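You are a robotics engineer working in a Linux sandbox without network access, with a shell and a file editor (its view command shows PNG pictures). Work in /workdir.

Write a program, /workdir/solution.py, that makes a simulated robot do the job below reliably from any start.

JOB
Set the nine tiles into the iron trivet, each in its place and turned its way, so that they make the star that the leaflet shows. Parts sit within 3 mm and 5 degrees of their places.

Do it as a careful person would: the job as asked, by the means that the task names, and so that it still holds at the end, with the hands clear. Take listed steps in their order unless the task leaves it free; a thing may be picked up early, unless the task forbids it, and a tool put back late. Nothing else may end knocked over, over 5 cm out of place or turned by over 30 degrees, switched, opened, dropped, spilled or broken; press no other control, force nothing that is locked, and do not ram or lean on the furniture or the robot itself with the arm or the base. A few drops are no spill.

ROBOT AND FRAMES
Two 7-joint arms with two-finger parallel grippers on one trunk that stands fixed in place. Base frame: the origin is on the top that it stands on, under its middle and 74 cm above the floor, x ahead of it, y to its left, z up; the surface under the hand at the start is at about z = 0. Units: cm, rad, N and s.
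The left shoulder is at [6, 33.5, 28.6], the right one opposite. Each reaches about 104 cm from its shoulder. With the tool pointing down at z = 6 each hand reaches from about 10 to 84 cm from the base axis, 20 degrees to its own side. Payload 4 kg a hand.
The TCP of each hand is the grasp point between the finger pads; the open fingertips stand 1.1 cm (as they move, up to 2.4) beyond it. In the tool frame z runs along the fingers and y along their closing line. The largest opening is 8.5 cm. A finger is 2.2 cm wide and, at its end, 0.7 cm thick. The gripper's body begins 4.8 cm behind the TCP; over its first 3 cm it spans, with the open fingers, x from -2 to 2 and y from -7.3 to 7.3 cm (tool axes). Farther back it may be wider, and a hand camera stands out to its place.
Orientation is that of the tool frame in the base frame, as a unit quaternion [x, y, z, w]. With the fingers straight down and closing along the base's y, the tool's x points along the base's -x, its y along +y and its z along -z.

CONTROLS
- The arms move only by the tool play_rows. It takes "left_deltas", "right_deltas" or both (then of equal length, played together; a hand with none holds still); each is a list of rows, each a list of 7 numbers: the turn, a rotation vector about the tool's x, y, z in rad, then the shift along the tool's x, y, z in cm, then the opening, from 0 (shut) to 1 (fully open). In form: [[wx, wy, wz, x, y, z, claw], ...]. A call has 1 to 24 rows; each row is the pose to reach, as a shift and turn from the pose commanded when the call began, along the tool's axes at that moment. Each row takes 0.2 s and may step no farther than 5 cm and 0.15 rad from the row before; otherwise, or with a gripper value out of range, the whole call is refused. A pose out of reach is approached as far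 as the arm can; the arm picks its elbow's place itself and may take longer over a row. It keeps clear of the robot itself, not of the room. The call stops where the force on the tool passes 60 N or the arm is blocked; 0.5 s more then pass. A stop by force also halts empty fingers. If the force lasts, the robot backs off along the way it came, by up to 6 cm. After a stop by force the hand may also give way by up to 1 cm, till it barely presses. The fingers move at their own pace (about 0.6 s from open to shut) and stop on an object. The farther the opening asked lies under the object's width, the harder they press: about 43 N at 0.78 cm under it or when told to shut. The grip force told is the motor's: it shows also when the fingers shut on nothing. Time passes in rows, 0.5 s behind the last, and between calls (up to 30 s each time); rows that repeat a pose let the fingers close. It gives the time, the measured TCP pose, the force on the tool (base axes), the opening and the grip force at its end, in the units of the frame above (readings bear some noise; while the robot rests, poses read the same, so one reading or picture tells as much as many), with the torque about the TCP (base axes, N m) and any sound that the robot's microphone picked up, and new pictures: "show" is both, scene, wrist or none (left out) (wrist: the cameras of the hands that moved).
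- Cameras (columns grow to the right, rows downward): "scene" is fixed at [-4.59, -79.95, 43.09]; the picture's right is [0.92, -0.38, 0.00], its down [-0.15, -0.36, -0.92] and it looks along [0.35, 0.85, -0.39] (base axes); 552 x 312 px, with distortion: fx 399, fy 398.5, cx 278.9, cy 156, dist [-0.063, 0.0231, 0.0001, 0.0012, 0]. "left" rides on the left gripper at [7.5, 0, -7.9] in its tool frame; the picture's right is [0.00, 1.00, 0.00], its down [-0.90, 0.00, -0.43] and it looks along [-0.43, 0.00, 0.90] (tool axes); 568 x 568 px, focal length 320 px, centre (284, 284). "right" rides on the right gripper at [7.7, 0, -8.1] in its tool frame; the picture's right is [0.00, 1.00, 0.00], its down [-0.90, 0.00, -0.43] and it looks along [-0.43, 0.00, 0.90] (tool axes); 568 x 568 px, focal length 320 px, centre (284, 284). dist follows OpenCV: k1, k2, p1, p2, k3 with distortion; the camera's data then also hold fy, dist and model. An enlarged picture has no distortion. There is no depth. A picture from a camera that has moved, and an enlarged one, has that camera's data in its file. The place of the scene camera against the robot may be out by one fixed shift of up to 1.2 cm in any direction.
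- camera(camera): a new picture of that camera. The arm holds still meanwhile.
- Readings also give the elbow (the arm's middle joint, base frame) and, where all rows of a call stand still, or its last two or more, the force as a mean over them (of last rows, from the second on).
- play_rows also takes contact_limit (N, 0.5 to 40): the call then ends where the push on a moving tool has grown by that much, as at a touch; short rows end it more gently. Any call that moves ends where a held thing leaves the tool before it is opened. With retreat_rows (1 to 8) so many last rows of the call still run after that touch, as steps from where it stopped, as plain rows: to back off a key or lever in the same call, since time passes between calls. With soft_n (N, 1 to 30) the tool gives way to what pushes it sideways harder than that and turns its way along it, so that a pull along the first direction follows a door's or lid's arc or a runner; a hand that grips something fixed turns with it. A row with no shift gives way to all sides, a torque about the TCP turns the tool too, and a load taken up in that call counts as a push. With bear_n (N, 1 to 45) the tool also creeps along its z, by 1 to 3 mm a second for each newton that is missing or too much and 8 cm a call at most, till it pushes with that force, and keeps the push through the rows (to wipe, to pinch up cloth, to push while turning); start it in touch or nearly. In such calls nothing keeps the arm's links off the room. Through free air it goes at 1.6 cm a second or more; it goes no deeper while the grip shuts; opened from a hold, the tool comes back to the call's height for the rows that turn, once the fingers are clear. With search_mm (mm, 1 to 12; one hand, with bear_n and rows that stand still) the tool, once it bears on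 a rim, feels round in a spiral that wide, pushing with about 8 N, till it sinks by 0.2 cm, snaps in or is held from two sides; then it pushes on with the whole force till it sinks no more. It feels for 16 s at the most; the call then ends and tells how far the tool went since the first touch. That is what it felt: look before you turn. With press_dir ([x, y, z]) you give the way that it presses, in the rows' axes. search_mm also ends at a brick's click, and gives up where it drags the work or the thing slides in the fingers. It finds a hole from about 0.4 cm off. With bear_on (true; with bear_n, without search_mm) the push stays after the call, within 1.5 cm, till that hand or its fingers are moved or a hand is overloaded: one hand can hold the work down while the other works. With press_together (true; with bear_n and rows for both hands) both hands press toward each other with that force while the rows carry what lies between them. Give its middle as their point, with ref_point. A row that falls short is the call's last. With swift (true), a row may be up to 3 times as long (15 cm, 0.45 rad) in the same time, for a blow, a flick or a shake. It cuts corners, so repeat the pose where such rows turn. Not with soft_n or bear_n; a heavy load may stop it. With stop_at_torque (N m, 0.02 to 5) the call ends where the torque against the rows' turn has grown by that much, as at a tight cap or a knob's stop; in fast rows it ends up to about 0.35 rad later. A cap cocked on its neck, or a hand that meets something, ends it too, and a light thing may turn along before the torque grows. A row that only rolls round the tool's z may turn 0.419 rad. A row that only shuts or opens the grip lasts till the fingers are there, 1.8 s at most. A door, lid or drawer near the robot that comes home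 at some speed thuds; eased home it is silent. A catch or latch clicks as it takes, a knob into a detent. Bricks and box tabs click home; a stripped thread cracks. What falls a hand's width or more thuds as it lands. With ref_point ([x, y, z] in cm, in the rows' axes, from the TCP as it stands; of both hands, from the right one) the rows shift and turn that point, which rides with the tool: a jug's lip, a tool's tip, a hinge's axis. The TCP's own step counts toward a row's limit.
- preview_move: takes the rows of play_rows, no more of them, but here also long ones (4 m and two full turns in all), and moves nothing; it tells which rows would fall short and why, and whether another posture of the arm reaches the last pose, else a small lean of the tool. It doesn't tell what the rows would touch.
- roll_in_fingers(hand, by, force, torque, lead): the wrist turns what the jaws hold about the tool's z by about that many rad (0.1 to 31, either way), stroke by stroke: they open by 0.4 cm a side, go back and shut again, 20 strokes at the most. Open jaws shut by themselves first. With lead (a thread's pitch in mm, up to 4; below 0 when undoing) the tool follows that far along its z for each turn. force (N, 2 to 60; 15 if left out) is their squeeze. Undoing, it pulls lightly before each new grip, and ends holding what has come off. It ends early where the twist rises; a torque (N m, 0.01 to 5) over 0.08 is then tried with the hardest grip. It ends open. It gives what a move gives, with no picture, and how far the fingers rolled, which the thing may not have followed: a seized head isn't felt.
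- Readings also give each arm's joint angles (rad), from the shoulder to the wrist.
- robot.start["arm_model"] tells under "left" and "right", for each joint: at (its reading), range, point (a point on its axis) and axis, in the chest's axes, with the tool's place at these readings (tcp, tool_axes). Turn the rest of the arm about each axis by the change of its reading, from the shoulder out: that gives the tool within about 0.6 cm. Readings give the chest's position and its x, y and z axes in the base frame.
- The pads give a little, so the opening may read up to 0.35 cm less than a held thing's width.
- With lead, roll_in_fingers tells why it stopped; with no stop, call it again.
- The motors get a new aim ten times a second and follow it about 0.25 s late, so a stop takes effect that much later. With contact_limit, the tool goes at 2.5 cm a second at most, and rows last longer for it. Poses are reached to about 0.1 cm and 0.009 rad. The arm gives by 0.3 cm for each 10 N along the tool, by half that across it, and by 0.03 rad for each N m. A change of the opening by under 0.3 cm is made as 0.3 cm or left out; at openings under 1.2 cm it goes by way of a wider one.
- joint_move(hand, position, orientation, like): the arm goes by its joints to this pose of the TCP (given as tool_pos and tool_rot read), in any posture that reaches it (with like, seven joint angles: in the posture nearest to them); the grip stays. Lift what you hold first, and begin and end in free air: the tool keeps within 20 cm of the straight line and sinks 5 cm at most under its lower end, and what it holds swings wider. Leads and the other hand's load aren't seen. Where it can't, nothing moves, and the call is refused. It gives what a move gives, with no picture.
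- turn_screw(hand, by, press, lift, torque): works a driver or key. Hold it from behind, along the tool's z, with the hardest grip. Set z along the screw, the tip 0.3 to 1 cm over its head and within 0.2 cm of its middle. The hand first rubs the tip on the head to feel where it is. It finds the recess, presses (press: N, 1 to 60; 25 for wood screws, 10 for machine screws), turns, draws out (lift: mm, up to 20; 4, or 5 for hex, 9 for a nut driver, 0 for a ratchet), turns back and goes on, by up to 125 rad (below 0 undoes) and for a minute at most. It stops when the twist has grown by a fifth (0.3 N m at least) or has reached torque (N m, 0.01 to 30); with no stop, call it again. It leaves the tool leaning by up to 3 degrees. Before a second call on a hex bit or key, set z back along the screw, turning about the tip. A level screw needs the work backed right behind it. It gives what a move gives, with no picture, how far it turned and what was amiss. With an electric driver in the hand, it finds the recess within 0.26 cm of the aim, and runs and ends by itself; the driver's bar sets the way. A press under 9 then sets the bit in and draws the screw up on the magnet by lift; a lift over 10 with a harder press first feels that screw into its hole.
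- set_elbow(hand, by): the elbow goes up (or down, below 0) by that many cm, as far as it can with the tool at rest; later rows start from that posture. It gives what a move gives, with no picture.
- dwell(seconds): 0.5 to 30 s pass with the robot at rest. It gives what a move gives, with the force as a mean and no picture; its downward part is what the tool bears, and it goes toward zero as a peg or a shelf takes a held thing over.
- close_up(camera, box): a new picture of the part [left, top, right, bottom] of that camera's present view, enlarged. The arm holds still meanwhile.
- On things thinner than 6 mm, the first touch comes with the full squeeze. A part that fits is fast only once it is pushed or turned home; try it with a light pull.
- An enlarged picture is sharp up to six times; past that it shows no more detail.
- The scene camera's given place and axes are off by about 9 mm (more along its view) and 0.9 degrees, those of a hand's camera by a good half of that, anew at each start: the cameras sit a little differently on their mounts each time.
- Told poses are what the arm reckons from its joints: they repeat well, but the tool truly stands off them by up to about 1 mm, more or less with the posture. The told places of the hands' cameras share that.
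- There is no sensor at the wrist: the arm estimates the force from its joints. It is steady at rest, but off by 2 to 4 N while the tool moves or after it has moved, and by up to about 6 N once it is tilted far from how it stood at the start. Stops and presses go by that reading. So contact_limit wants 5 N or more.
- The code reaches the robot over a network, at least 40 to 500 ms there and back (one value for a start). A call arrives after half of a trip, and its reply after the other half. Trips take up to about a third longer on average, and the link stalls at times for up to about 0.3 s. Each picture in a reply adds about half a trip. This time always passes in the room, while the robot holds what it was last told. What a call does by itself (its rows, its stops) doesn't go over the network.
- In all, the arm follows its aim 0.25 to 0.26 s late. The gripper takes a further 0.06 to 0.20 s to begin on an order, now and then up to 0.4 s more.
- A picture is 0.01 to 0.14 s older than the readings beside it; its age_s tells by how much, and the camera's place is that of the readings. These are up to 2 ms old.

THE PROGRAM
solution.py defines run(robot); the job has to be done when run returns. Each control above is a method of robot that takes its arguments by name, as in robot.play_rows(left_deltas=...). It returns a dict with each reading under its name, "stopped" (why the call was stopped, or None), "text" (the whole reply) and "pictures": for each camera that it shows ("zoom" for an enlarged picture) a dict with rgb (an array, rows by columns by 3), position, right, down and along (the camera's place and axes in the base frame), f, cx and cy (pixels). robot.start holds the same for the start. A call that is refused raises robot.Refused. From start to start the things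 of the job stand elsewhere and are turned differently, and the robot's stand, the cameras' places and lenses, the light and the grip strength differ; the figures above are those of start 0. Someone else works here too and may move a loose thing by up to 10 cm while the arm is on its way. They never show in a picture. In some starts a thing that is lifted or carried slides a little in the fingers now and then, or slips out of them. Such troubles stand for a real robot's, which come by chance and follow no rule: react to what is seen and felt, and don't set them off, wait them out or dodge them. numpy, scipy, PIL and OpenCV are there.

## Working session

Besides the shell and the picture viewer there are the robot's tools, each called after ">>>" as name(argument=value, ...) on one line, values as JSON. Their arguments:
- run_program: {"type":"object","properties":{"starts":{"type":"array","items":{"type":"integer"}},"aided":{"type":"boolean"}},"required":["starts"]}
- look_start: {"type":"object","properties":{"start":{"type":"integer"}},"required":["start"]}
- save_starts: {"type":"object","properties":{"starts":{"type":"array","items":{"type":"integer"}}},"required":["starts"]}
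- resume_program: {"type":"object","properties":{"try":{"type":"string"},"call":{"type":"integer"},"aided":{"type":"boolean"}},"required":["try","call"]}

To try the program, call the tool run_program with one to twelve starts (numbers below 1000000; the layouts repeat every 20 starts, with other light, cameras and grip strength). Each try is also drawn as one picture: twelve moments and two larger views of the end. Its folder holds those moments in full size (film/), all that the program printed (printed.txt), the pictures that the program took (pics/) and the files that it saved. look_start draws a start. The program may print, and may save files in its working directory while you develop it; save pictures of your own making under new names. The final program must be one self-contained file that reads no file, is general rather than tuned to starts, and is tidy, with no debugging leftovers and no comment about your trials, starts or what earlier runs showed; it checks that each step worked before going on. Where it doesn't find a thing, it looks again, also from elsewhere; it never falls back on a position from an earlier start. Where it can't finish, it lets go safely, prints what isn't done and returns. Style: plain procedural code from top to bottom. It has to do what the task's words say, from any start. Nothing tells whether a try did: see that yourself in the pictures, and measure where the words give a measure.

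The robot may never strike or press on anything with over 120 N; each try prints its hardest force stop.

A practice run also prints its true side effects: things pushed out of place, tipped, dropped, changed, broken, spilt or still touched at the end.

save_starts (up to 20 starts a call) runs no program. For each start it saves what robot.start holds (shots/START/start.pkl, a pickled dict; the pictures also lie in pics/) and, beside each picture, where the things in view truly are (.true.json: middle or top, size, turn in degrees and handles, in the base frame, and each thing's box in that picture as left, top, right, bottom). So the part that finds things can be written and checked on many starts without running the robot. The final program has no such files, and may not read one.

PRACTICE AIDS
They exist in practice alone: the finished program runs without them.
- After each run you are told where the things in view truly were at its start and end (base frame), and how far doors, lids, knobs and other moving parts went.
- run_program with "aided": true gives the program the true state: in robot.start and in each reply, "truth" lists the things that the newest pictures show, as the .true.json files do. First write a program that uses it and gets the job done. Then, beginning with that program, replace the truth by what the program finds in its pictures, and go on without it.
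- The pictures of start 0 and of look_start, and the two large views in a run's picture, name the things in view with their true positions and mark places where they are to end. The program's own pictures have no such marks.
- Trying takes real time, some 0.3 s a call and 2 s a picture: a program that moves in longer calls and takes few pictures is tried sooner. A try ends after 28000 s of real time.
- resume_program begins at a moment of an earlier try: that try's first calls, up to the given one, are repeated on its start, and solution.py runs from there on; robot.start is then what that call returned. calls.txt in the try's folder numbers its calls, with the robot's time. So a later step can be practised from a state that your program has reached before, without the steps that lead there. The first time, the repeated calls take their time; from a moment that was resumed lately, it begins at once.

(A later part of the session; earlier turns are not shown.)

```bash
cd /workdir; cut -c1-230 runs/013_start16/dbg.txt | head -150; ls runs/013_start16
```

```text
  view 0 left ['find_layout', 'get_bearings'] t 3.9 [39.98 15.03 43.03 -0.    0.08  0.  ] tiles 0 done 0
  view 1 right ['find_layout', 'get_bearings'] t 6.2 [ 39.97 -15.01  43.03   0.     0.09  -0.  ] tiles 0 done 0
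  find_trivet view 1 (array([26.01, -0.48,  2.04]), np.float64(0.2))
  find_leaflet view 1 (array([43.76,  1.26]), np.float64(2.0))
  find_trivet view 1 (array([25.94,  0.76, -0.21]), np.float64(-0.2))
  elbow right [-0.27  0.48 -1.32  1.18  0.41  1.86  2.23] -> [-0.08  0.32 -0.81  1.18  0.18  1.8   2.46] dt 2.4 moved [0.04 0.  ] None
  view 2 left ['look_at', 'calibrate'] t 21.1 [25.26  2.29 16.97  0.    0.    1.96] tiles 0 done 0
  find_trivet view 2 (array([26.21, -0.67, -0.42]), np.float64(-0.2))
  view 3 left ['look_at', 'calibrate'] t 26.1 [27.75 -0.68 16.98  0.   -0.   -0.  ] tiles 0 done 0
  find_trivet view 3 (array([26.  ,  0.51, -0.4 ]), np.float64(-0.1))
  fit_mount view 3 (array([-0.33,  0.52, -0.18]), array([-0.24, -0.45, -0.03]), array([26.5 , -0.01]), np.float64(-0.3))
  find_trivet view 3 (array([26.01, -0.48,  2.04]), np.float64(0.2))
  elbow left [ 0.38  0.55 -0.9   1.85  0.51  1.    1.65] -> [ 0.77  0.4  -0.3   1.86  0.15  0.9   2.  ] dt 2.5 moved [0.04 0.  ] None
  view 4 right ['look_at', 'calibrate'] t 41.1 [25.44 -1.93 16.91  0.   -0.   -1.96] tiles 0 done 0
  find_trivet view 4 (array([26.66,  0.65,  1.61]), np.float64(-0.0))
  elbow right [ 0.5   0.4  -0.68  1.96  0.32  0.89 -0.16] -> [ 0.61  0.36 -0.52  1.97  0.23  0.87 -0.07] dt 1.5 moved [0.07 0.  ] None
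  view 5 right ['look_at', 'calibrate'] t 47.2 [28.22  0.67 17.02  0.   -0.   -0.  ] tiles 0 done 0
  find_trivet view 5 (array([25.8 , -0.16,  1.6 ]), np.float64(0.1))
  fit_mount view 5 (array([-0.02, -0.11,  1.74]), array([-0.1 ,  0.3 ,  0.16]), array([26.5 , -0.03]), np.float64(0.1))
  find_leaflet view 5 (array([44.38,  1.43]), np.float64(1.6))
  elbow left [-0.1   0.31  0.72  1.48 -0.2   1.43  0.23] -> [-0.36  0.28  0.35  1.47 -0.1   1.42  0.11] dt 3.3 moved [0.02 0.  ] None
  elbow right [ 0.32  0.59 -1.    1.84  0.58  1.03  1.58] -> [ 0.84  0.39 -0.2   1.86  0.1   0.9   2.06] dt 2.2 moved [0.04 0.01] None
PLAN (0, 0) yellow [ 34.81 -22.06   2.23] tilt 0 right q 2 lean 0 6.6 cost 5.0 cpu 0.1
  view 6 right ['close_in', 'w'] t 55.4 [ 34.69 -22.11   6.89  -0.    -0.    -0.53] tiles 9 done 0
  close_in view 6 (array([ 34.73, -21.9 ,   2.33]), np.float64(0.0))
  play pick_up right guarded [ 34.62 -21.95   3.58] err [-0.11 -0.05  0.  ] F [4.3, 0.3, -0.2] w 6.6 q [0.354, 0.541, -0.017, 2.309, 0.042, 0.291, 2.206] t 57.8  
  pick_up view 6 
  view 7 right ['line_up', 'put_in'] t 63.0 [26.46 -0.01  5.61  0.    0.   -0.  ] tiles 8 done 0
  fit_held_tile view 7 (array([-0.06, -0.05,  0.04]), array([-0.09, -0.26, -0.14]))
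  track_trivet view 7 (array([-0.05, -0.05,  0.1 ]), np.float64(-0.2))
  play put_in right guarded [26.42 -0.02  3.93] err [0.02 0.01 0.07] F [3.7, 0.3, 0.1] w 4.8 q [0.922, 0.628, -0.122, 2.037, 0.143, 0.49, 1.993] t 65.3  
  view 8 right ['carry', 'set_tiles'] t 67.4 [26.38 -0.03  7.81 -0.    0.01 -0.  ] tiles 8 done 0
  track_trivet view 8 (array([ 0.04,  0.04, -0.  ]), np.float64(0.2))
  is_seated view 8 (0, 0)
PLAN (1, 0) red [ 33.66 -29.63   2.2 ] tilt 0 right q 0 lean 0 6.6 cost 5.4 cpu 0.1
  view 9 right ['close_in', 'w'] t 75.0 [ 33.63 -29.6    6.79   0.    -0.    -3.09] tiles 8 done 1
  close_in view 9 (array([ 33.63, -29.6 ,   2.34]), np.float64(0.0))
  play pick_up right guarded [ 33.63 -29.65   3.58] err [ 0.   -0.05 -0.01] F [1.1, 0.9, 0.2] w 6.64 q [0.49, 0.55, 0.499, 2.416, -0.848, 0.34, 0.819] t 77.5  
  pick_up view 9 
  view 10 right ['line_up', 'put_in'] t 84.0 [33.15 -0.    5.67  0.   -0.   -1.58] tiles 7 done 1
  fit_held_tile view 10 (array([ 0.04, -0.01,  0.07]), array([ 0.37, -0.41, -0.01]))
  track_trivet view 10 (array([-0.03,  0.09,  0.04]), np.float64(0.1))
  play put_in right guarded [33.13  0.03  3.93] err [0.08 0.   0.05] F [0.5, -1.0, 1.7] w 4.8 q [1.072, 0.675, 0.276, 1.932, -0.321, 0.569, 0.993] t 86.3  
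  view 11 right ['carry', 'set_tiles'] t 88.4 [33.06  0.06  7.74  0.01 -0.01 -1.57] tiles 7 done 1
  track_trivet view 11 (array([ 0.02, -0.09,  0.04]), np.float64(0.0))
  is_seated view 11 (1, 0)
PLAN (0, 1) red [29.91 17.1   2.19] tilt 0 right q 0 lean 0 6.6 cost 5.4 cpu 0.1
  view 12 right ['close_in', 'w'] t 91.0 [29.93 17.13  6.87  0.    0.   -1.84] tiles 7 done 2
  close_in view 12 (array([29.89, 17.07,  2.41]), np.float64(0.0))
  play pick_up right guarded [29.86 17.11  3.6 ] err [-0.03  0.04 -0.06] F [1.4, -0.7, -0.8] w 6.64 q [1.34, 0.894, 0.384, 1.445, -0.384, 0.88, 0.457] t 93.5  
  pick_up view 12 
  view 13 right ['line_up', 'put_in'] t 98.0 [26.49  6.59  5.61 -0.    0.01 -1.56] tiles 6 done 2
  fit_held_tile view 13 (array([-0.09, -0.01,  0.14]), array([-0.13,  0.44, -0.15]))
  track_trivet view 13 (array([0.03, 0.08, 0.07]), np.float64(-0.3))
  play put_in right guarded [26.55  6.73  3.99] err [ 0.02 -0.01  0.08] F [0.9, -2.6, 1.2] w 4.8 q [1.293, 0.707, 0.298, 1.85, -0.319, 0.634, 0.764] t 100.3  
  view 14 right ['carry', 'set_tiles'] t 102.4 [26.56  6.69  7.88 -0.01  0.   -1.57] tiles 6 done 2
  track_trivet view 14 (array([ 0.01, -0.04,  0.  ]), np.float64(-0.1))
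  is_seated view 14 (0, 1)
PLAN (0, -1) red [ 20.14 -20.82   2.04] tilt 0 left q 0 lean 0 6.6 cost 6.1 cpu 0.1
  view 15 left ['close_in', 'w'] t 114.9 [ 20.35 -20.87   6.52   0.     0.     1.6 ] tiles 6 done 3
  close_in view 15 (array([ 20.26, -20.53,   2.36]), np.float64(0.0))
  play pick_up left guarded [ 20.34 -20.53   3.47] err [ 0.08  0.   -0.14] F [-1.1, 1.3, 0.3] w 6.64 q [1.063, 0.93, -0.449, 1.424, 0.463, 0.894, -0.099] t 117.2  
  pick_up view 15 
  view 16 left ['line_up', 'put_in'] t 123.7 [26.48 -6.58  5.54  0.    0.    0.  ] tiles 5 done 3
  fit_held_tile view 16 (array([-0.04, -0.03, -0.07]), array([ 0.24, -0.53,  0.64]))
  track_trivet view 16 (array([ 0.04, -0.05,  0.02]), np.float64(-0.3))
  play put_in left guarded [26.48 -6.61  3.85] err [ 0.01  0.02 -0.02] F [-1.2, 2.4, -2.1] w 4.8 q [0.581, 0.885, -0.817, 1.827, 0.862, 0.834, 1.297] t 126.3  
  view 17 left ['carry', 'set_tiles'] t 128.4 [26.52 -6.63  7.75  0.    0.01  0.  ] tiles 5 done 3
  track_trivet view 17 (array([ 0.  ,  0.  , -0.01]), np.float64(-0.0))
  is_seated view 17 (0, -1)
  elbow left [ 0.53  0.84 -0.9   1.8   0.8   0.93  1.35] -> [ 1.04  0.63 -0.07  1.82  0.05  0.71  2.01] dt 2.5 moved [0.04 0.  ] None
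  elbow right [ 0.17  0.42  1.19  1.5  -0.39  1.49  0.42] -> [-0.01  0.33  0.85  1.49 -0.24  1.44  0.27] dt 1.5 moved [0.05 0.  ] None
PLAN (-1, 0) red [22.14 29.64  2.19] tilt 0 right q 0 lean 0 6.6 cost 7.4 cpu 0.1
  view 18 right ['close_in', 'w'] t 148.9 [22.07 29.63  6.86  0.   -0.01 -1.5 ] tiles 5 done 4
  close_in view 18 (array([21.98, 29.64,  2.37]), np.float64(0.0))
  play pick_up right guarded [21.98 29.65  3.55] err [-0.    0.01 -0.07] F [1.3, -0.1, -2.0] w 6.64 q [1.285, 1.07, -0.087, 0.981, 0.087, 1.098, 0.274] t 152.1  
  pick_up view 18 
  view 19 right ['line_up', 'put_in'] t 158.6 [19.92 -0.    5.53  0.    0.   -0.01] tiles 4 done 4
  fit_held_tile view 19 (array([-0.02, -0.05,  0.04]), array([-0.25, -0.17,  0.26]))
  track_trivet view 19 (array([-0.15,  0.05,  0.05]), np.float64(0.7))
  play put_in right guarded [19.8   0.02  3.88] err [ 0.01 -0.    0.01] F [2.2, 0.0, 0.9] w 4.8 q [0.864, 0.637, -0.426, 2.135, 0.564, 0.478, 1.422] t 160.9  
  view 20 right ['carry', 'set_tiles'] t 163.0 [19.83  0.02  7.74  0.    0.    0.01] tiles 4 done 4
  track_trivet view 20 (array([0.05, 0.01, 0.01]), np.float64(-0.0))
  is_seated view 20 (-1, 0)
  elbow left [ 0.07  0.37  1.    1.49 -0.31  1.46  0.34] -> [-0.03  0.33  0.82  1.48 -0.24  1.44  0.26] dt 1.4 moved [0.01 0.  ] None
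  elbow right [ 0.8   0.56 -0.5   2.1   0.47  0.6   1.51] -> [ 0.9   0.53 -0.36  2.1   0.34  0.57  1.64] dt 1.1 moved [0.01 0.  ] None
PLAN (1, 1) blue [ 40.02 -31.29   2.28] tilt 0 right q 0 lean 0 6.6 cost 5.2 cpu 0.1
  view 21 right ['close_in', 'w'] t 169.6 [ 40.05 -31.34   6.88  -0.     0.    -1.55] tiles 4 done 5
  close_in view 21 (array([ 39.96, -31.27,   2.33]), np.float64(0.0))
  play pick_up right guarded [ 40.01 -31.24   3.56] err [ 0.05  0.03 -0.02] F [1.0, -0.8, -0.8] w 6.64 q [0.051, 0.576, 0.002, 2.201, 0.005, 0.368, 1.532] t 171.9  
  pick_up view 21 
  view 22 right ['line_up', 'put_in'] t 178.0 [32.94  6.67  5.76  0.01  0.   -1.56] tiles 3 done 5
  fit_held_tile view 22 (array([-0.05, -0.03,  0.05]), array([-0.25, -0.28, -0.24]))
  track_trivet view 22 (array([0.07, 0.03, 0.02]), np.float64(-0.1))
  play put_in right guarded [33.1   6.67  3.93] err [-0.07 -0.    0.06] F [2.1, 0.0, -1.1] w 4.8 q [1.019, 0.744, 0.084, 1.733, -0.099, 0.667, 0.689] t 180.3  
  view 23 right ['carry', 'set_tiles'] t 182.4 [33.1   6.65  7.82  0.    0.   -1.57] tiles 3 done 5
  track_trivet view 23 (array([0.03, 0.  , 0.03]), np.float64(0.1))
  is_seated view 23 (1, 1)
  elbow left [-0.03  0.33  0.82  1.48 -0.24  1.44  0.26] -> [-0.28  0.28  0.46  1.48 -0.13  1.42  0.14] dt 1.6 moved [0.02 0.  ] None
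PLAN (1, -1) blue [21.95 20.41  2.34] tilt 0 right q 0 lean 0 6.6 cost 5.8 cpu 0.1
  view 24 right ['close_in', 'w'] t 186.5 [21.92 20.45  7.   -0.    0.   -1.62] tiles 3 done 6
  close_in view 24 (array([21.98, 20.44,  2.31]), np.float64(0.0))
  play pick_up right guarded [21.93 20.36  3.55] err [-0.05 -0.08 -0.01] F [1.8, -0.7, -2.3] w 6.64 q [1.332, 0.876, 0.094, 1.431, -0.098, 0.84, 0.311] t 189.0  
  pick_up view 24 
  view 25 right ['line_up', 'put_in'] t 198.6 [33.15 -6.61  5.54  0.    0.    1.58] tiles 2 done 6
  fit_held_tile view 25 (array([-0.05, -0.02,  0.01]), array([ 0.4 , -0.13,  0.06]))
  track_trivet view 25 (array([-0.03, -0.08,  0.05]), np.float64(0.1))
  play put_in right guarded [33.13 -6.66  3.9 ] err [-0.    0.02  0.03] F [0.6, 1.0, -1.6] w 4.8 q [1.335, 0.747, 0.833, 2.094, -0.887, 0.71, -1.47] t 200.9  
  view 26 right ['carry', 'set_tiles'] t 203.0 [33.14 -6.68  7.83 -0.    0.01  1.58] tiles 2 done 6
  track_trivet view 26 (array([-0.01, -0.03,  0.05]), np.float64(0.3))
  is_seated view 26 (1, -1)
  elbow right [ 1.4   0.67  0.92  2.07 -0.77  0.8  -1.56] -> [ 1.02  0.53  0.35  2.06 -0.31  0.61 -2.02] dt 2.1 moved [0.05 0.  ] None
PLAN (-1, 1) blue [33.62 26.5   2.17] tilt 0 left q 0 lean 0 6.6 cost 5.8 cpu 0.1
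  view 27 left ['close_in', 'w'] t 213.4 [33.78 26.52  6.72  0.01 -0.   -2.66] tiles 2 done 7
  close_in view 27 (array([33.47, 26.47,  2.25]), np.float64(0.0))
  play pick_up left guarded [33.55 26.5   3.47] err [ 0.08  0.03 -0.03] F [-2.5, 1.0, -1.1] w 6.64 q [0.295, 0.522, 0.089, 2.391, -0.192, 0.232, -0.506] t 215.9  
  pick_up view 27 
  view 28 left ['line_up', 'put_in'] t 223.2 [19.89  6.52  5.65 -0.    0.    1.58] tiles 1 done 7
  fit_held_tile view 28 (array([-0.04, -0.03, -0.05]), array([ 0.31, -0.5 ,  0.36]))
  track_trivet view 28 (array([-0.02,  0.01,  0.02]), np.float64(-1.0))
  play put_in left guarded [19.94  6.58  3.9 ] err [-0.    0.02  0.02] F [-1.5, 1.0, 0.0] w 4.8 q [0.869, 0.543, -0.265, 2.334, 0.44, 0.298, 0.052] t 225.5  
  view 29 left ['carry', 'set_tiles'] t 227.8 [19.98  6.51  7.84 -0.01  0.    1.57] tiles 1 done 7
  track_trivet view 29 (array([-0.02,  0.02, -0.05]), np.float64(-0.1))
  is_seated view 29 (-1, 1)
  elbow right [-0.06  0.31  0.77  1.49 -0.21  1.43  0.24] -> [-0.35  0.27  0.35  1.48 -0.09  1.41  0.11] dt 1.7 moved [0.09 0.  ] None
PLAN (-1, -1) blue [ 20.92 -41.94   1.71] tilt 0 left q 0 lean 0.3 6.6 cost 9.4 cpu 0.0
  view 30 left ['close_in', 'w'] t 233.7 [ 21.11 -41.47   6.44  -0.25   0.17   1.  ] tiles 1 done 8
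  close_in view 30 (array([ 20.91, -42.15,   1.5 ]), np.float64(0.0))
  play pick_up left guarded [ 21.21 -41.6    2.94] err [-0.03  0.02 -0.04] F [-0.4, 2.3, 0.5] w 6.64 q [1.133, 1.302, -0.593, 0.627, 0.386, 1.08, 0.737] t 236.2  
  pick_up view 30 
  view 31 left ['line_up', 'put_in'] t 242.1 [20.4  -6.55  5.83  0.    0.3  -0.01] tiles 0 done 8
  fit_held_tile view 31 (array([ 0.1 , -0.01,  0.02]), array([-0.14, -0.47,  0.13]))
  track_trivet view 31 (array([-0.  , -0.01,  0.  ]), np.float64(0.1))
  play put_in left guarded [20.55 -6.63  4.12] err [-0.   -0.02  0.03] F [-0.3, 2.3, 0.2] w 4.8 q [0.492, 0.972, -0.894, 1.777, 0.571, 0.857, 1.564] t 244.4  
  view 32 left ['carry', 'set_tiles'] t 246.6 [20.53 -6.66  7.98 -0.    0.3  -0.  ] tiles 0 done 8
  track_trivet view 32 (array([ 0.02, -0.03,  0.01]), np.float64(0.1))
  is_seated view 32 (-1, -1)
  elbow left [ 0.46  0.91 -0.95  1.76  0.52  0.94  1.58] -> [ 0.9   0.68 -0.19  1.77 -0.19  0.86  2.23] dt 2.4 moved [0.04 0.  ] None
  view 33 right ['look_at', 'find_trivet_again'] t 262.3 [25.96 -1.57 17.02 -0.   -0.   -1.96] tiles 0 done 9
  find_trivet view 33 (array([26.5 , -0.02, -0.04]), np.float64(0.1))
  is_seated view 33 (0, 0)
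  is_seated view 33 (1, 0)
  is_seated view 33 (0, 1)
  is_seated view 33 (0, -1)
  is_seated view 33 (-1, 0)
  is_seated view 33 (1, 1)
  is_seated view 33 (1, -1)
  is_seated view 33 (-1, 1)
  is_seated view 33 (-1, -1)
All nine tiles sit in the trivet.
calls.txt
dbg.txt
film
film.png
log.pkl
pics
printed.txt
solution.py
```

View /workdir/runs/013_start16/film.png

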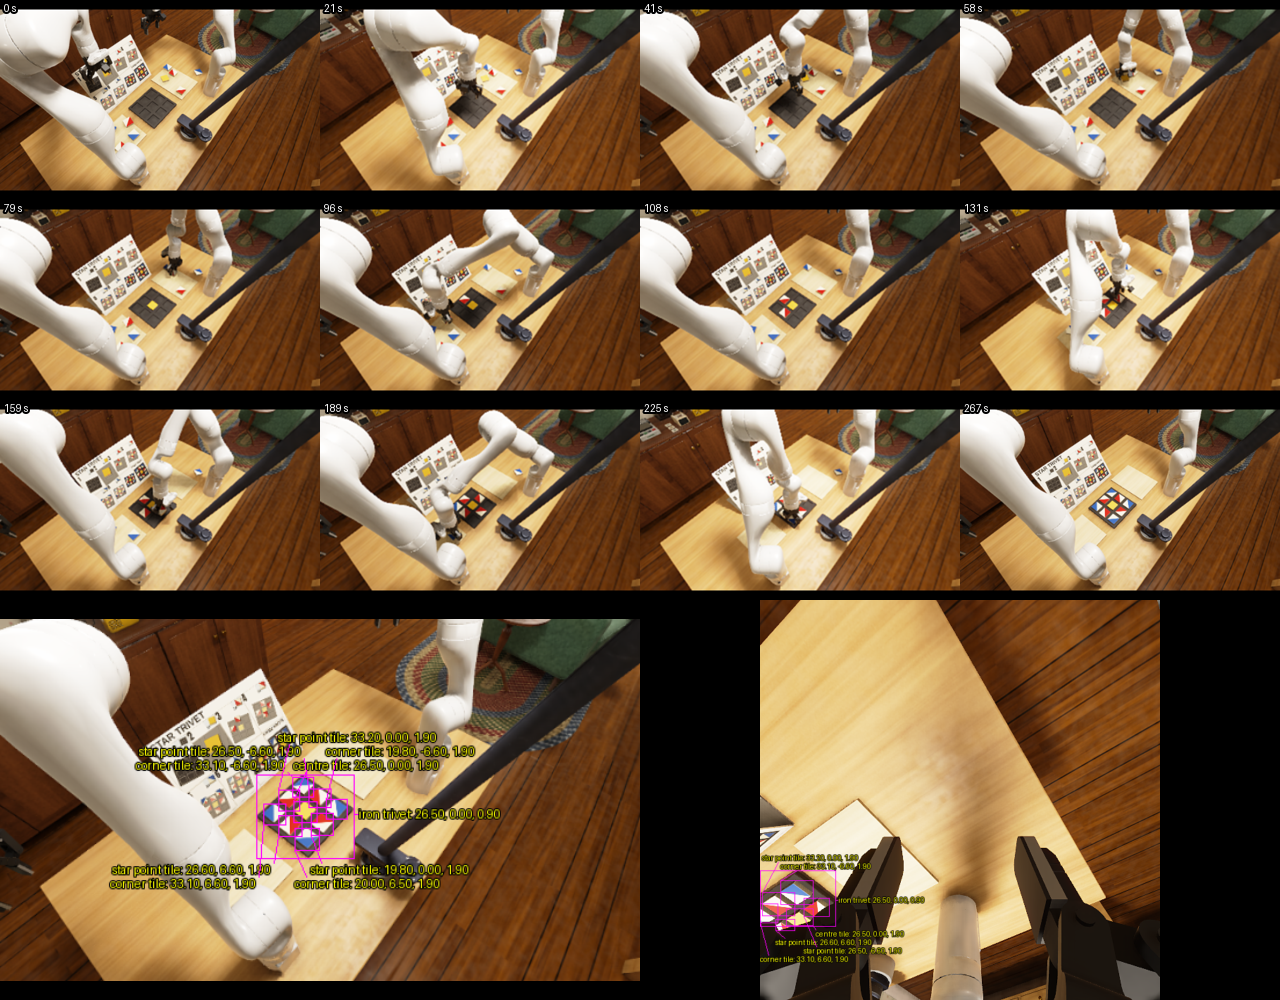

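```bash
cd /workdir; cat runs/013_start16/printed.txt | cut -c1-300; tail -3 runs/013_start16/calls.txt | cut -c1-300; df -h /workdir | tail -1
```

```text
All nine tiles sit in the trivet.
cpu 8 views 34
159 262.3 s play_rows
160 262.4 s camera
161 267.3 s play_rows
/dev/vda        252G  2.0G   80G   3% /
```

>>> run_program(starts=[20,25,30,32,33,35])

```text
start 20: the program ran to its end; ended at 276 s after 164 calls; force stops 0; side effects: none; picture: runs/014_start20/film.png
truly, at the start (base frame, cm): iron trivet middle [26.5, 0.0, 0.9], turned -90.0 degrees; centre tile middle [29.0, -20.4, 1.6], turned -87.0 degrees; star point tile middle [22.0, 29.6, 1.6], turned 4.0 degrees; corner tile middle [28.8, 22.5, 1.6], turned -106.0 degrees; star point tile middle [32.6, 15.1, 1.5], turned 12.0 degrees; corner tile middle [26.9, -36.3, 1.2], turned -170.0 degrees; corner tile middle [36.7, 26.2, 1.6], turned 153.0 degrees; star point tile middle [36.7, -28.8, 1.6], turned 103.0 degrees; corner tile middle [39.3, -18.0, 1.6], turned -86.0 degrees; star trivet leaflet middle [54.0, 0.0, 13.3], turned -90.0 degrees; left tile board middle [27.0, 25.0, 0.4], turned -90.0 degrees; right tile board middle [29.0, -25.0, 0.4], turned -90.0 degrees
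truly, at the end (base frame, cm): iron trivet middle [26.5, 0.0, 0.9], turned -90.0 degrees; centre tile middle [26.5, 0.0, 1.9], turned -90.0 degrees; star point tile middle [19.8, 0.1, 1.9], turned 90.0 degrees; corner tile middle [33.1, 6.5, 1.9], turned 180.0 degrees; star point tile middle [33.1, 0.0, 1.9], turned -90.0 degrees; corner tile middle [19.9, 6.6, 1.9], turned -90.0 degrees; star point tile middle [26.5, -6.6, 1.9], turned 179.0 degrees; corner tile middle [33.2, -6.7, 1.9], turned 90.0 degrees; star point tile middle [26.5, 6.6, 1.9], turned 0.0 degrees; corner tile middle [19.9, -6.6, 1.9], turned 0.0 degrees
  is_seatedFAIL view 33 None
All nine tiles sit in the trivet.
cpu 8 views 35

start 25: the program ran to its end; ended at 328 s after 185 calls; force stops 0; side effects: none; picture: runs/014_start25/film.png
truly, at the start (base frame, cm): iron trivet middle [27.9, 1.6, 0.9], turned -90.0 degrees; centre tile middle [29.0, -20.4, 1.6], turned -87.0 degrees; star point tile middle [20.9, 29.8, 1.6], turned 4.0 degrees; corner tile middle [20.8, 20.6, 1.6], turned -93.0 degrees; star point tile middle [31.7, 24.8, 1.6], turned 101.0 degrees; corner tile middle [20.3, -27.4, 1.6], turned -85.0 degrees; star point tile middle [29.9, -29.0, 1.6], turned -64.0 degrees; corner tile middle [34.9, 34.1, 1.6], turned -42.0 degrees; star point tile middle [38.9, -16.4, 1.6], turned 10.0 degrees; corner tile middle [42.3, -28.1, 1.5], turned -2.0 degrees; star trivet leaflet middle [54.1, -0.4, 13.3], turned -91.0 degrees; right tile board middle [29.0, -25.0, 0.4], turned -90.0 degrees; left tile board middle [25.8, 25.2, 0.4], turned -90.0 degrees
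truly, at the end (base frame, cm): iron trivet middle [27.9, 1.6, 0.9], turned -90.0 degrees; centre tile middle [27.9, 1.6, 1.9], turned -89.0 degrees; star point tile middle [21.3, 1.5, 1.9], turned 91.0 degrees; corner tile middle [34.5, 8.3, 1.9], turned -179.0 degrees; star point tile middle [27.9, 8.1, 1.9], turned 0.0 degrees; corner tile middle [21.4, -5.1, 1.9], turned 1.0 degrees; star point tile middle [34.5, 1.6, 1.9], turned -90.0 degrees; corner tile middle [21.2, 8.1, 1.9], turned -89.0 degrees; star point tile middle [27.9, -5.1, 1.9], turned -179.0 degrees; corner tile middle [34.5, -4.9, 1.9], turned 90.0 degrees
  find_leafletFAIL view 1 None
  PLAYFAIL travel right  [ 31.05 -15.49   7.27] err [ -3.66 -10.56   1.62] F [-0.8, -2.6, -0.6] w 3.83 q [0.681, 0.487, 0.199, 2.182, -0.283, 0.623, 1.408] t 210.5 stopped in row 8 (right hand): the held thing left the tool; the commanded pose is now the measured one 
  TRAVELFAIL right approach [ 31.05 -15.49   7.27   0.     0.14  -1.48] [34.71 -4.93  5.65  0.    0.    0.02] [ 0.68  0.49  0.2   2.18 -0.28  0.62  1.41]
A blue tile slipped out of the fingers and is looked for.
  PLAYFAIL pick_up right  [ 33.49 -19.45   7.  ] err [-0.02 -0.04  0.02] F [-0.2, -0.1, -0.4] w 3.83 q [0.595, 0.438, 0.183, 2.292, -0.19, 0.424, 1.431] t 225.1 stopped in row 4 (right hand): the held thing left the tool; the commanded pose is now the measured one 
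A blue tile slipped out of the fingers and is looked for.
  PLAYFAIL travel right  [34.46 -7.5   7.21] err [-0.25 -2.57  1.56] F [0.2, -0.4, -0.4] w 3.23 q [0.628, 0.543, -0.136, 2.04, 0.134, 0.567, 2.042] t 239.7 stopped in row 13 (right hand): the held thing left the tool; the commanded pose is now the measured one 
  TRAVELFAIL right approach [34.46 -7.5   7.21 -0.   -0.   -0.24] [34.71 -4.93  5.65  0.    0.    0.02] [ 0.63  0.54 -0.14  2.04  0.13  0.57  2.04]
A blue tile slipped out of the fingers and is looked for.
  is_seatedFAIL view 40 None
All nine tiles sit in the trivet.
cpu 10 views 42

start 30: the program ran to its end; ended at 275 s after 166 calls; force stops 0; side effects: none; picture: runs/014_start30/film.png
truly, at the start (base frame, cm): iron trivet middle [37.1, -18.4, 0.9], turned -45.0 degrees; centre tile middle [52.6, -32.8, 1.6], turned -42.0 degrees; star point tile middle [12.3, -2.4, 1.6], turned 49.0 degrees; corner tile middle [21.6, -8.7, 1.6], turned 72.0 degrees; star point tile middle [32.3, -0.6, 1.5], turned -77.0 degrees; corner tile middle [57.8, -46.2, 1.6], turned -1.0 degrees; star point tile middle [67.6, -31.1, 1.6], turned 36.0 degrees; corner tile middle [21.1, 10.9, 1.4], turned -6.0 degrees; star point tile middle [65.9, -40.6, 1.4], turned 49.0 degrees; corner tile middle [57.6, -22.7, 1.6], turned -127.0 degrees; star trivet leaflet middle [55.8, -0.7, 13.3], turned -45.0 degrees; right tile board middle [55.9, -36.0, 0.4], turned -45.0 degrees
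truly, at the end (base frame, cm): iron trivet middle [37.1, -18.4, 0.9], turned -46.0 degrees; centre tile middle [37.1, -18.4, 1.9], turned -45.0 degrees; star point tile middle [32.5, -13.7, 1.9], turned 44.0 degrees; corner tile middle [46.4, -18.4, 1.9], turned 134.0 degrees; star point tile middle [41.8, -13.8, 1.9], turned -45.0 degrees; corner tile middle [27.8, -18.3, 1.9], turned -46.0 degrees; star point tile middle [41.7, -23.1, 1.9], turned -136.0 degrees; corner tile middle [37.2, -9.1, 1.9], turned -136.0 degrees; star point tile middle [32.4, -23.0, 1.9], turned 134.0 degrees; corner tile middle [37.0, -27.7, 1.9], turned 45.0 degrees; right tile board middle [55.9, -36.0, 0.4], turned -45.0 degrees
  find_leafletFAIL view 1 None
  find_leafletFAIL view 1 None
  find_leafletFAIL view 2 None
  find_leafletFAIL view 7 None
  find_leafletFAIL view 7 None
  find_leafletFAIL view 7 None
  find_leafletFAIL view 7 None
  find_leafletFAIL view 7 None
  find_leafletFAIL view 7 None
  is_seatedFAIL view 39 None
  is_seatedFAIL view 40 None
All nine tiles sit in the trivet.
cpu 14 views 42

start 32: the program ran to its end; ended at 285 s after 162 calls; force stops 0; side effects: none; picture: runs/014_start32/film.png
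truly, at the start (base frame, cm): iron trivet middle [26.5, 0.0, 0.9], turned -90.0 degrees; centre tile middle [29.0, -20.4, 1.6], turned -87.0 degrees; star point tile middle [22.0, 29.6, 1.6], turned 4.0 degrees; corner tile middle [25.2, 19.0, 1.6], turned 100.0 degrees; star point tile middle [32.9, 15.1, 1.5], turned -101.0 degrees; corner tile middle [23.7, -35.8, 1.3], turned -142.0 degrees; star point tile middle [39.5, -17.2, 1.6], turned 58.0 degrees; corner tile middle [30.5, 27.6, 1.6], turned 45.0 degrees; star point tile middle [32.6, -27.6, 1.6], turned -120.0 degrees; corner tile middle [42.5, -29.1, 1.5], turned -121.0 degrees; star trivet leaflet middle [54.0, 0.0, 13.3], turned -90.0 degrees; right tile board middle [29.0, -25.0, 0.4], turned -90.0 degrees; left tile board middle [27.0, 25.0, 0.4], turned -90.0 degrees
truly, at the end (base frame, cm): iron trivet middle [26.5, 0.0, 0.9], turned -90.0 degrees; centre tile middle [26.5, 0.0, 1.9], turned -90.0 degrees; star point tile middle [19.8, 0.0, 1.9], turned 90.0 degrees; corner tile middle [33.1, 6.6, 1.9], turned -180.0 degrees; star point tile middle [26.5, 6.6, 1.9], turned 1.0 degrees; corner tile middle [19.9, -6.5, 1.9], turned 0.0 degrees; star point tile middle [26.5, -6.6, 1.9], turned 180.0 degrees; corner tile middle [33.1, -6.6, 1.9], turned 90.0 degrees; star point tile middle [33.1, 0.0, 1.9], turned -90.0 degrees; corner tile middle [20.0, 6.6, 1.9], turned -90.0 degrees
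  find_leafletFAIL view 5 None
  is_seatedFAIL view 34 None
  is_seatedFAIL view 35 None
All nine tiles sit in the trivet.
cpu 8 views 37

start 33: the program ran to its end; ended at 280 s after 160 calls; force stops 0; side effects: none; picture: runs/014_start33/film.png
truly, at the start (base frame, cm): iron trivet middle [26.5, 0.0, 0.9], turned -90.0 degrees; centre tile middle [29.0, -20.4, 1.6], turned -87.0 degrees; star point tile middle [23.5, 31.8, 1.6], turned -86.0 degrees; corner tile middle [24.0, 17.1, 1.6], turned 0.0 degrees; star point tile middle [35.2, 16.4, 1.6], turned 161.0 degrees; corner tile middle [25.1, -32.0, 1.6], turned 94.0 degrees; star point tile middle [40.9, -26.5, 1.6], turned 96.0 degrees; corner tile middle [33.7, 31.0, 1.6], turned 60.0 degrees; star point tile middle [33.6, -29.6, 1.6], turned -177.0 degrees; corner tile middle [36.8, -18.6, 1.6], turned -15.0 degrees; star trivet leaflet middle [54.0, -1.1, 13.3], turned -88.0 degrees; left tile board middle [27.0, 25.0, 0.4], turned -90.0 degrees; right tile board middle [29.0, -25.0, 0.4], turned -90.0 degrees
truly, at the end (base frame, cm): iron trivet middle [26.5, 0.0, 0.9], turned -90.0 degrees; centre tile middle [26.5, 0.0, 1.9], turned -90.0 degrees; star point tile middle [20.0, 0.0, 1.9], turned 90.0 degrees; corner tile middle [33.0, -6.6, 1.9], turned 90.0 degrees; star point tile middle [26.5, 6.6, 1.9], turned 0.0 degrees; corner tile middle [19.9, -6.6, 1.9], turned 0.0 degrees; star point tile middle [26.5, -6.6, 1.9], turned 180.0 degrees; corner tile middle [19.9, 6.6, 1.9], turned -90.0 degrees; star point tile middle [33.2, 0.0, 1.9], turned -90.0 degrees; corner tile middle [33.0, 6.6, 1.9], turned 180.0 degrees
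  is_seatedFAIL view 33 None
All nine tiles sit in the trivet.
cpu 9 views 35

start 35: the program ran to its end; ended at 366 s after 236 calls; force stops 0; side effects: none; picture: runs/014_start35/film.png
truly, at the start (base frame, cm): iron trivet middle [28.6, 0.9, 0.9], turned -89.0 degrees; centre tile middle [29.0, -20.4, 1.6], turned -87.0 degrees; star point tile middle [21.9, 29.9, 1.6], turned 2.0 degrees; star point tile middle [29.0, 20.2, 1.6], turned 106.0 degrees; corner tile middle [22.9, -38.6, 0.8], turned -142.0 degrees; star point tile middle [20.2, -20.4, 1.6], turned -88.0 degrees; corner tile middle [31.7, 33.0, 1.6], turned 95.0 degrees; star point tile middle [38.4, -32.8, 1.6], turned -44.0 degrees; corner tile middle [37.3, -17.0, 1.6], turned -36.0 degrees; star trivet leaflet middle [54.0, 0.0, 13.3], turned -90.0 degrees; left tile board middle [26.8, 25.2, 0.4], turned -92.0 degrees; right tile board middle [29.0, -25.0, 0.4], turned -90.0 degrees
truly, at the end (base frame, cm): iron trivet middle [28.6, 0.9, 0.9], turned -89.0 degrees; centre tile middle [28.7, 0.9, 1.9], turned -89.0 degrees; star point tile middle [22.1, 0.8, 1.9], turned 91.0 degrees; corner tile middle [21.9, 7.4, 1.9], turned -89.0 degrees; star point tile middle [28.5, 7.5, 1.9], turned 1.0 degrees; corner tile middle [22.2, -5.9, 1.9], turned 1.0 degrees; star point tile middle [28.8, -5.7, 1.9], turned -180.0 degrees; corner tile middle [35.1, 7.6, 1.9], turned -179.0 degrees; star point tile middle [35.2, 1.0, 1.9], turned -89.0 degrees; corner tile middle [35.3, -5.6, 1.9], turned 91.0 degrees
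 2.471, -1.82, 0.515, -0.705] t 171.0 stopped in row 4 (left hand): the force on the tool changed by as much as was asked; the commanded pose now lies on the row's line, as far along as th 
  close_inFAIL view 35 False
  PLAYFAIL put_in right guarded [22.11 -5.    4.66] err [-0.04  0.02  0.57] F [-1.6, 0.5, 0.5] w 4.81 q [1.204, 0.656, 0.061, 1.995, 0.124, 0.773, 0.332] t 267.7 stopped in row 4 (right hand): the force on the tool changed by as much as was asked; the commanded pose now lies on the row's line, as far along as t 
  PLAYFAIL put_in right guarded [22.15 -5.    4.67] err [ 0.   -0.    0.58] F [-0.1, 0.4, 0.7] w 4.81 q [1.208, 0.658, 0.061, 1.99, 0.133, 0.78, 0.319] t 272.0 stopped in row 4 (right hand): the force on the tool changed by as much as was asked; the commanded pose now lies on the row's line, as far along as t 
  PLAYFAIL put_in right guarded [22.4  -4.75  4.67] err [0.05 0.02 0.57] F [-0.4, 0.3, 1.3] w 4.81 q [1.206, 0.668, 0.058, 1.969, 0.138, 0.803, 0.316] t 276.2 stopped in row 4 (right hand): the force on the tool changed by as much as was asked; the commanded pose now lies on the row's line, as far along as t 
  PLAYFAIL put_in right guarded [21.91 -4.79  4.65] err [-0.04 -0.01  0.55] F [-0.9, 0.8, 0.2] w 4.81 q [1.21, 0.668, 0.051, 1.974, 0.134, 0.803, 0.302] t 280.5 stopped in row 4 (right hand): the force on the tool changed by as much as was asked; the commanded pose now lies on the row's line, as far along as t 
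  PLAYFAIL put_in right guarded [21.94 -5.09  4.63] err [-0.03  0.06  0.53] F [-0.7, 0.2, 0.4] w 4.81 q [1.199, 0.67, 0.042, 1.974, 0.141, 0.806, 0.312] t 284.9 stopped in row 4 (right hand): the force on the tool changed by as much as was asked; the commanded pose now lies on the row's line, as far along as t 
  PLAYFAIL put_in right guarded [22.39 -5.16  4.61] err [ 0.02 -0.04  0.51] F [-1.2, -0.4, 2.0] w 4.81 q [1.206, 0.67, 0.052, 1.974, 0.154, 0.803, 0.29] t 289.2 stopped in row 4 (right hand): the force on the tool changed by as much as was asked; the commanded pose now lies on the row's line, as far along as t 
  PLAYFAIL lower_to_touch right guarded [ 23.14 -39.08   2.96] err [-0.08  0.02  0.76] F [0.2, -0.2, 0.2] w 4.81 q [-0.225, 0.604, 0.41, 2.463, -0.677, 0.517, 0.349] t 297.5 stopped in row 7 (right hand): the force on the tool changed by as much as was asked; the commanded pose now lies on the row's line, as far along as t 
  is_seatedFAIL view 48 None
All nine tiles sit in the trivet.
cpu 10 views 50
```

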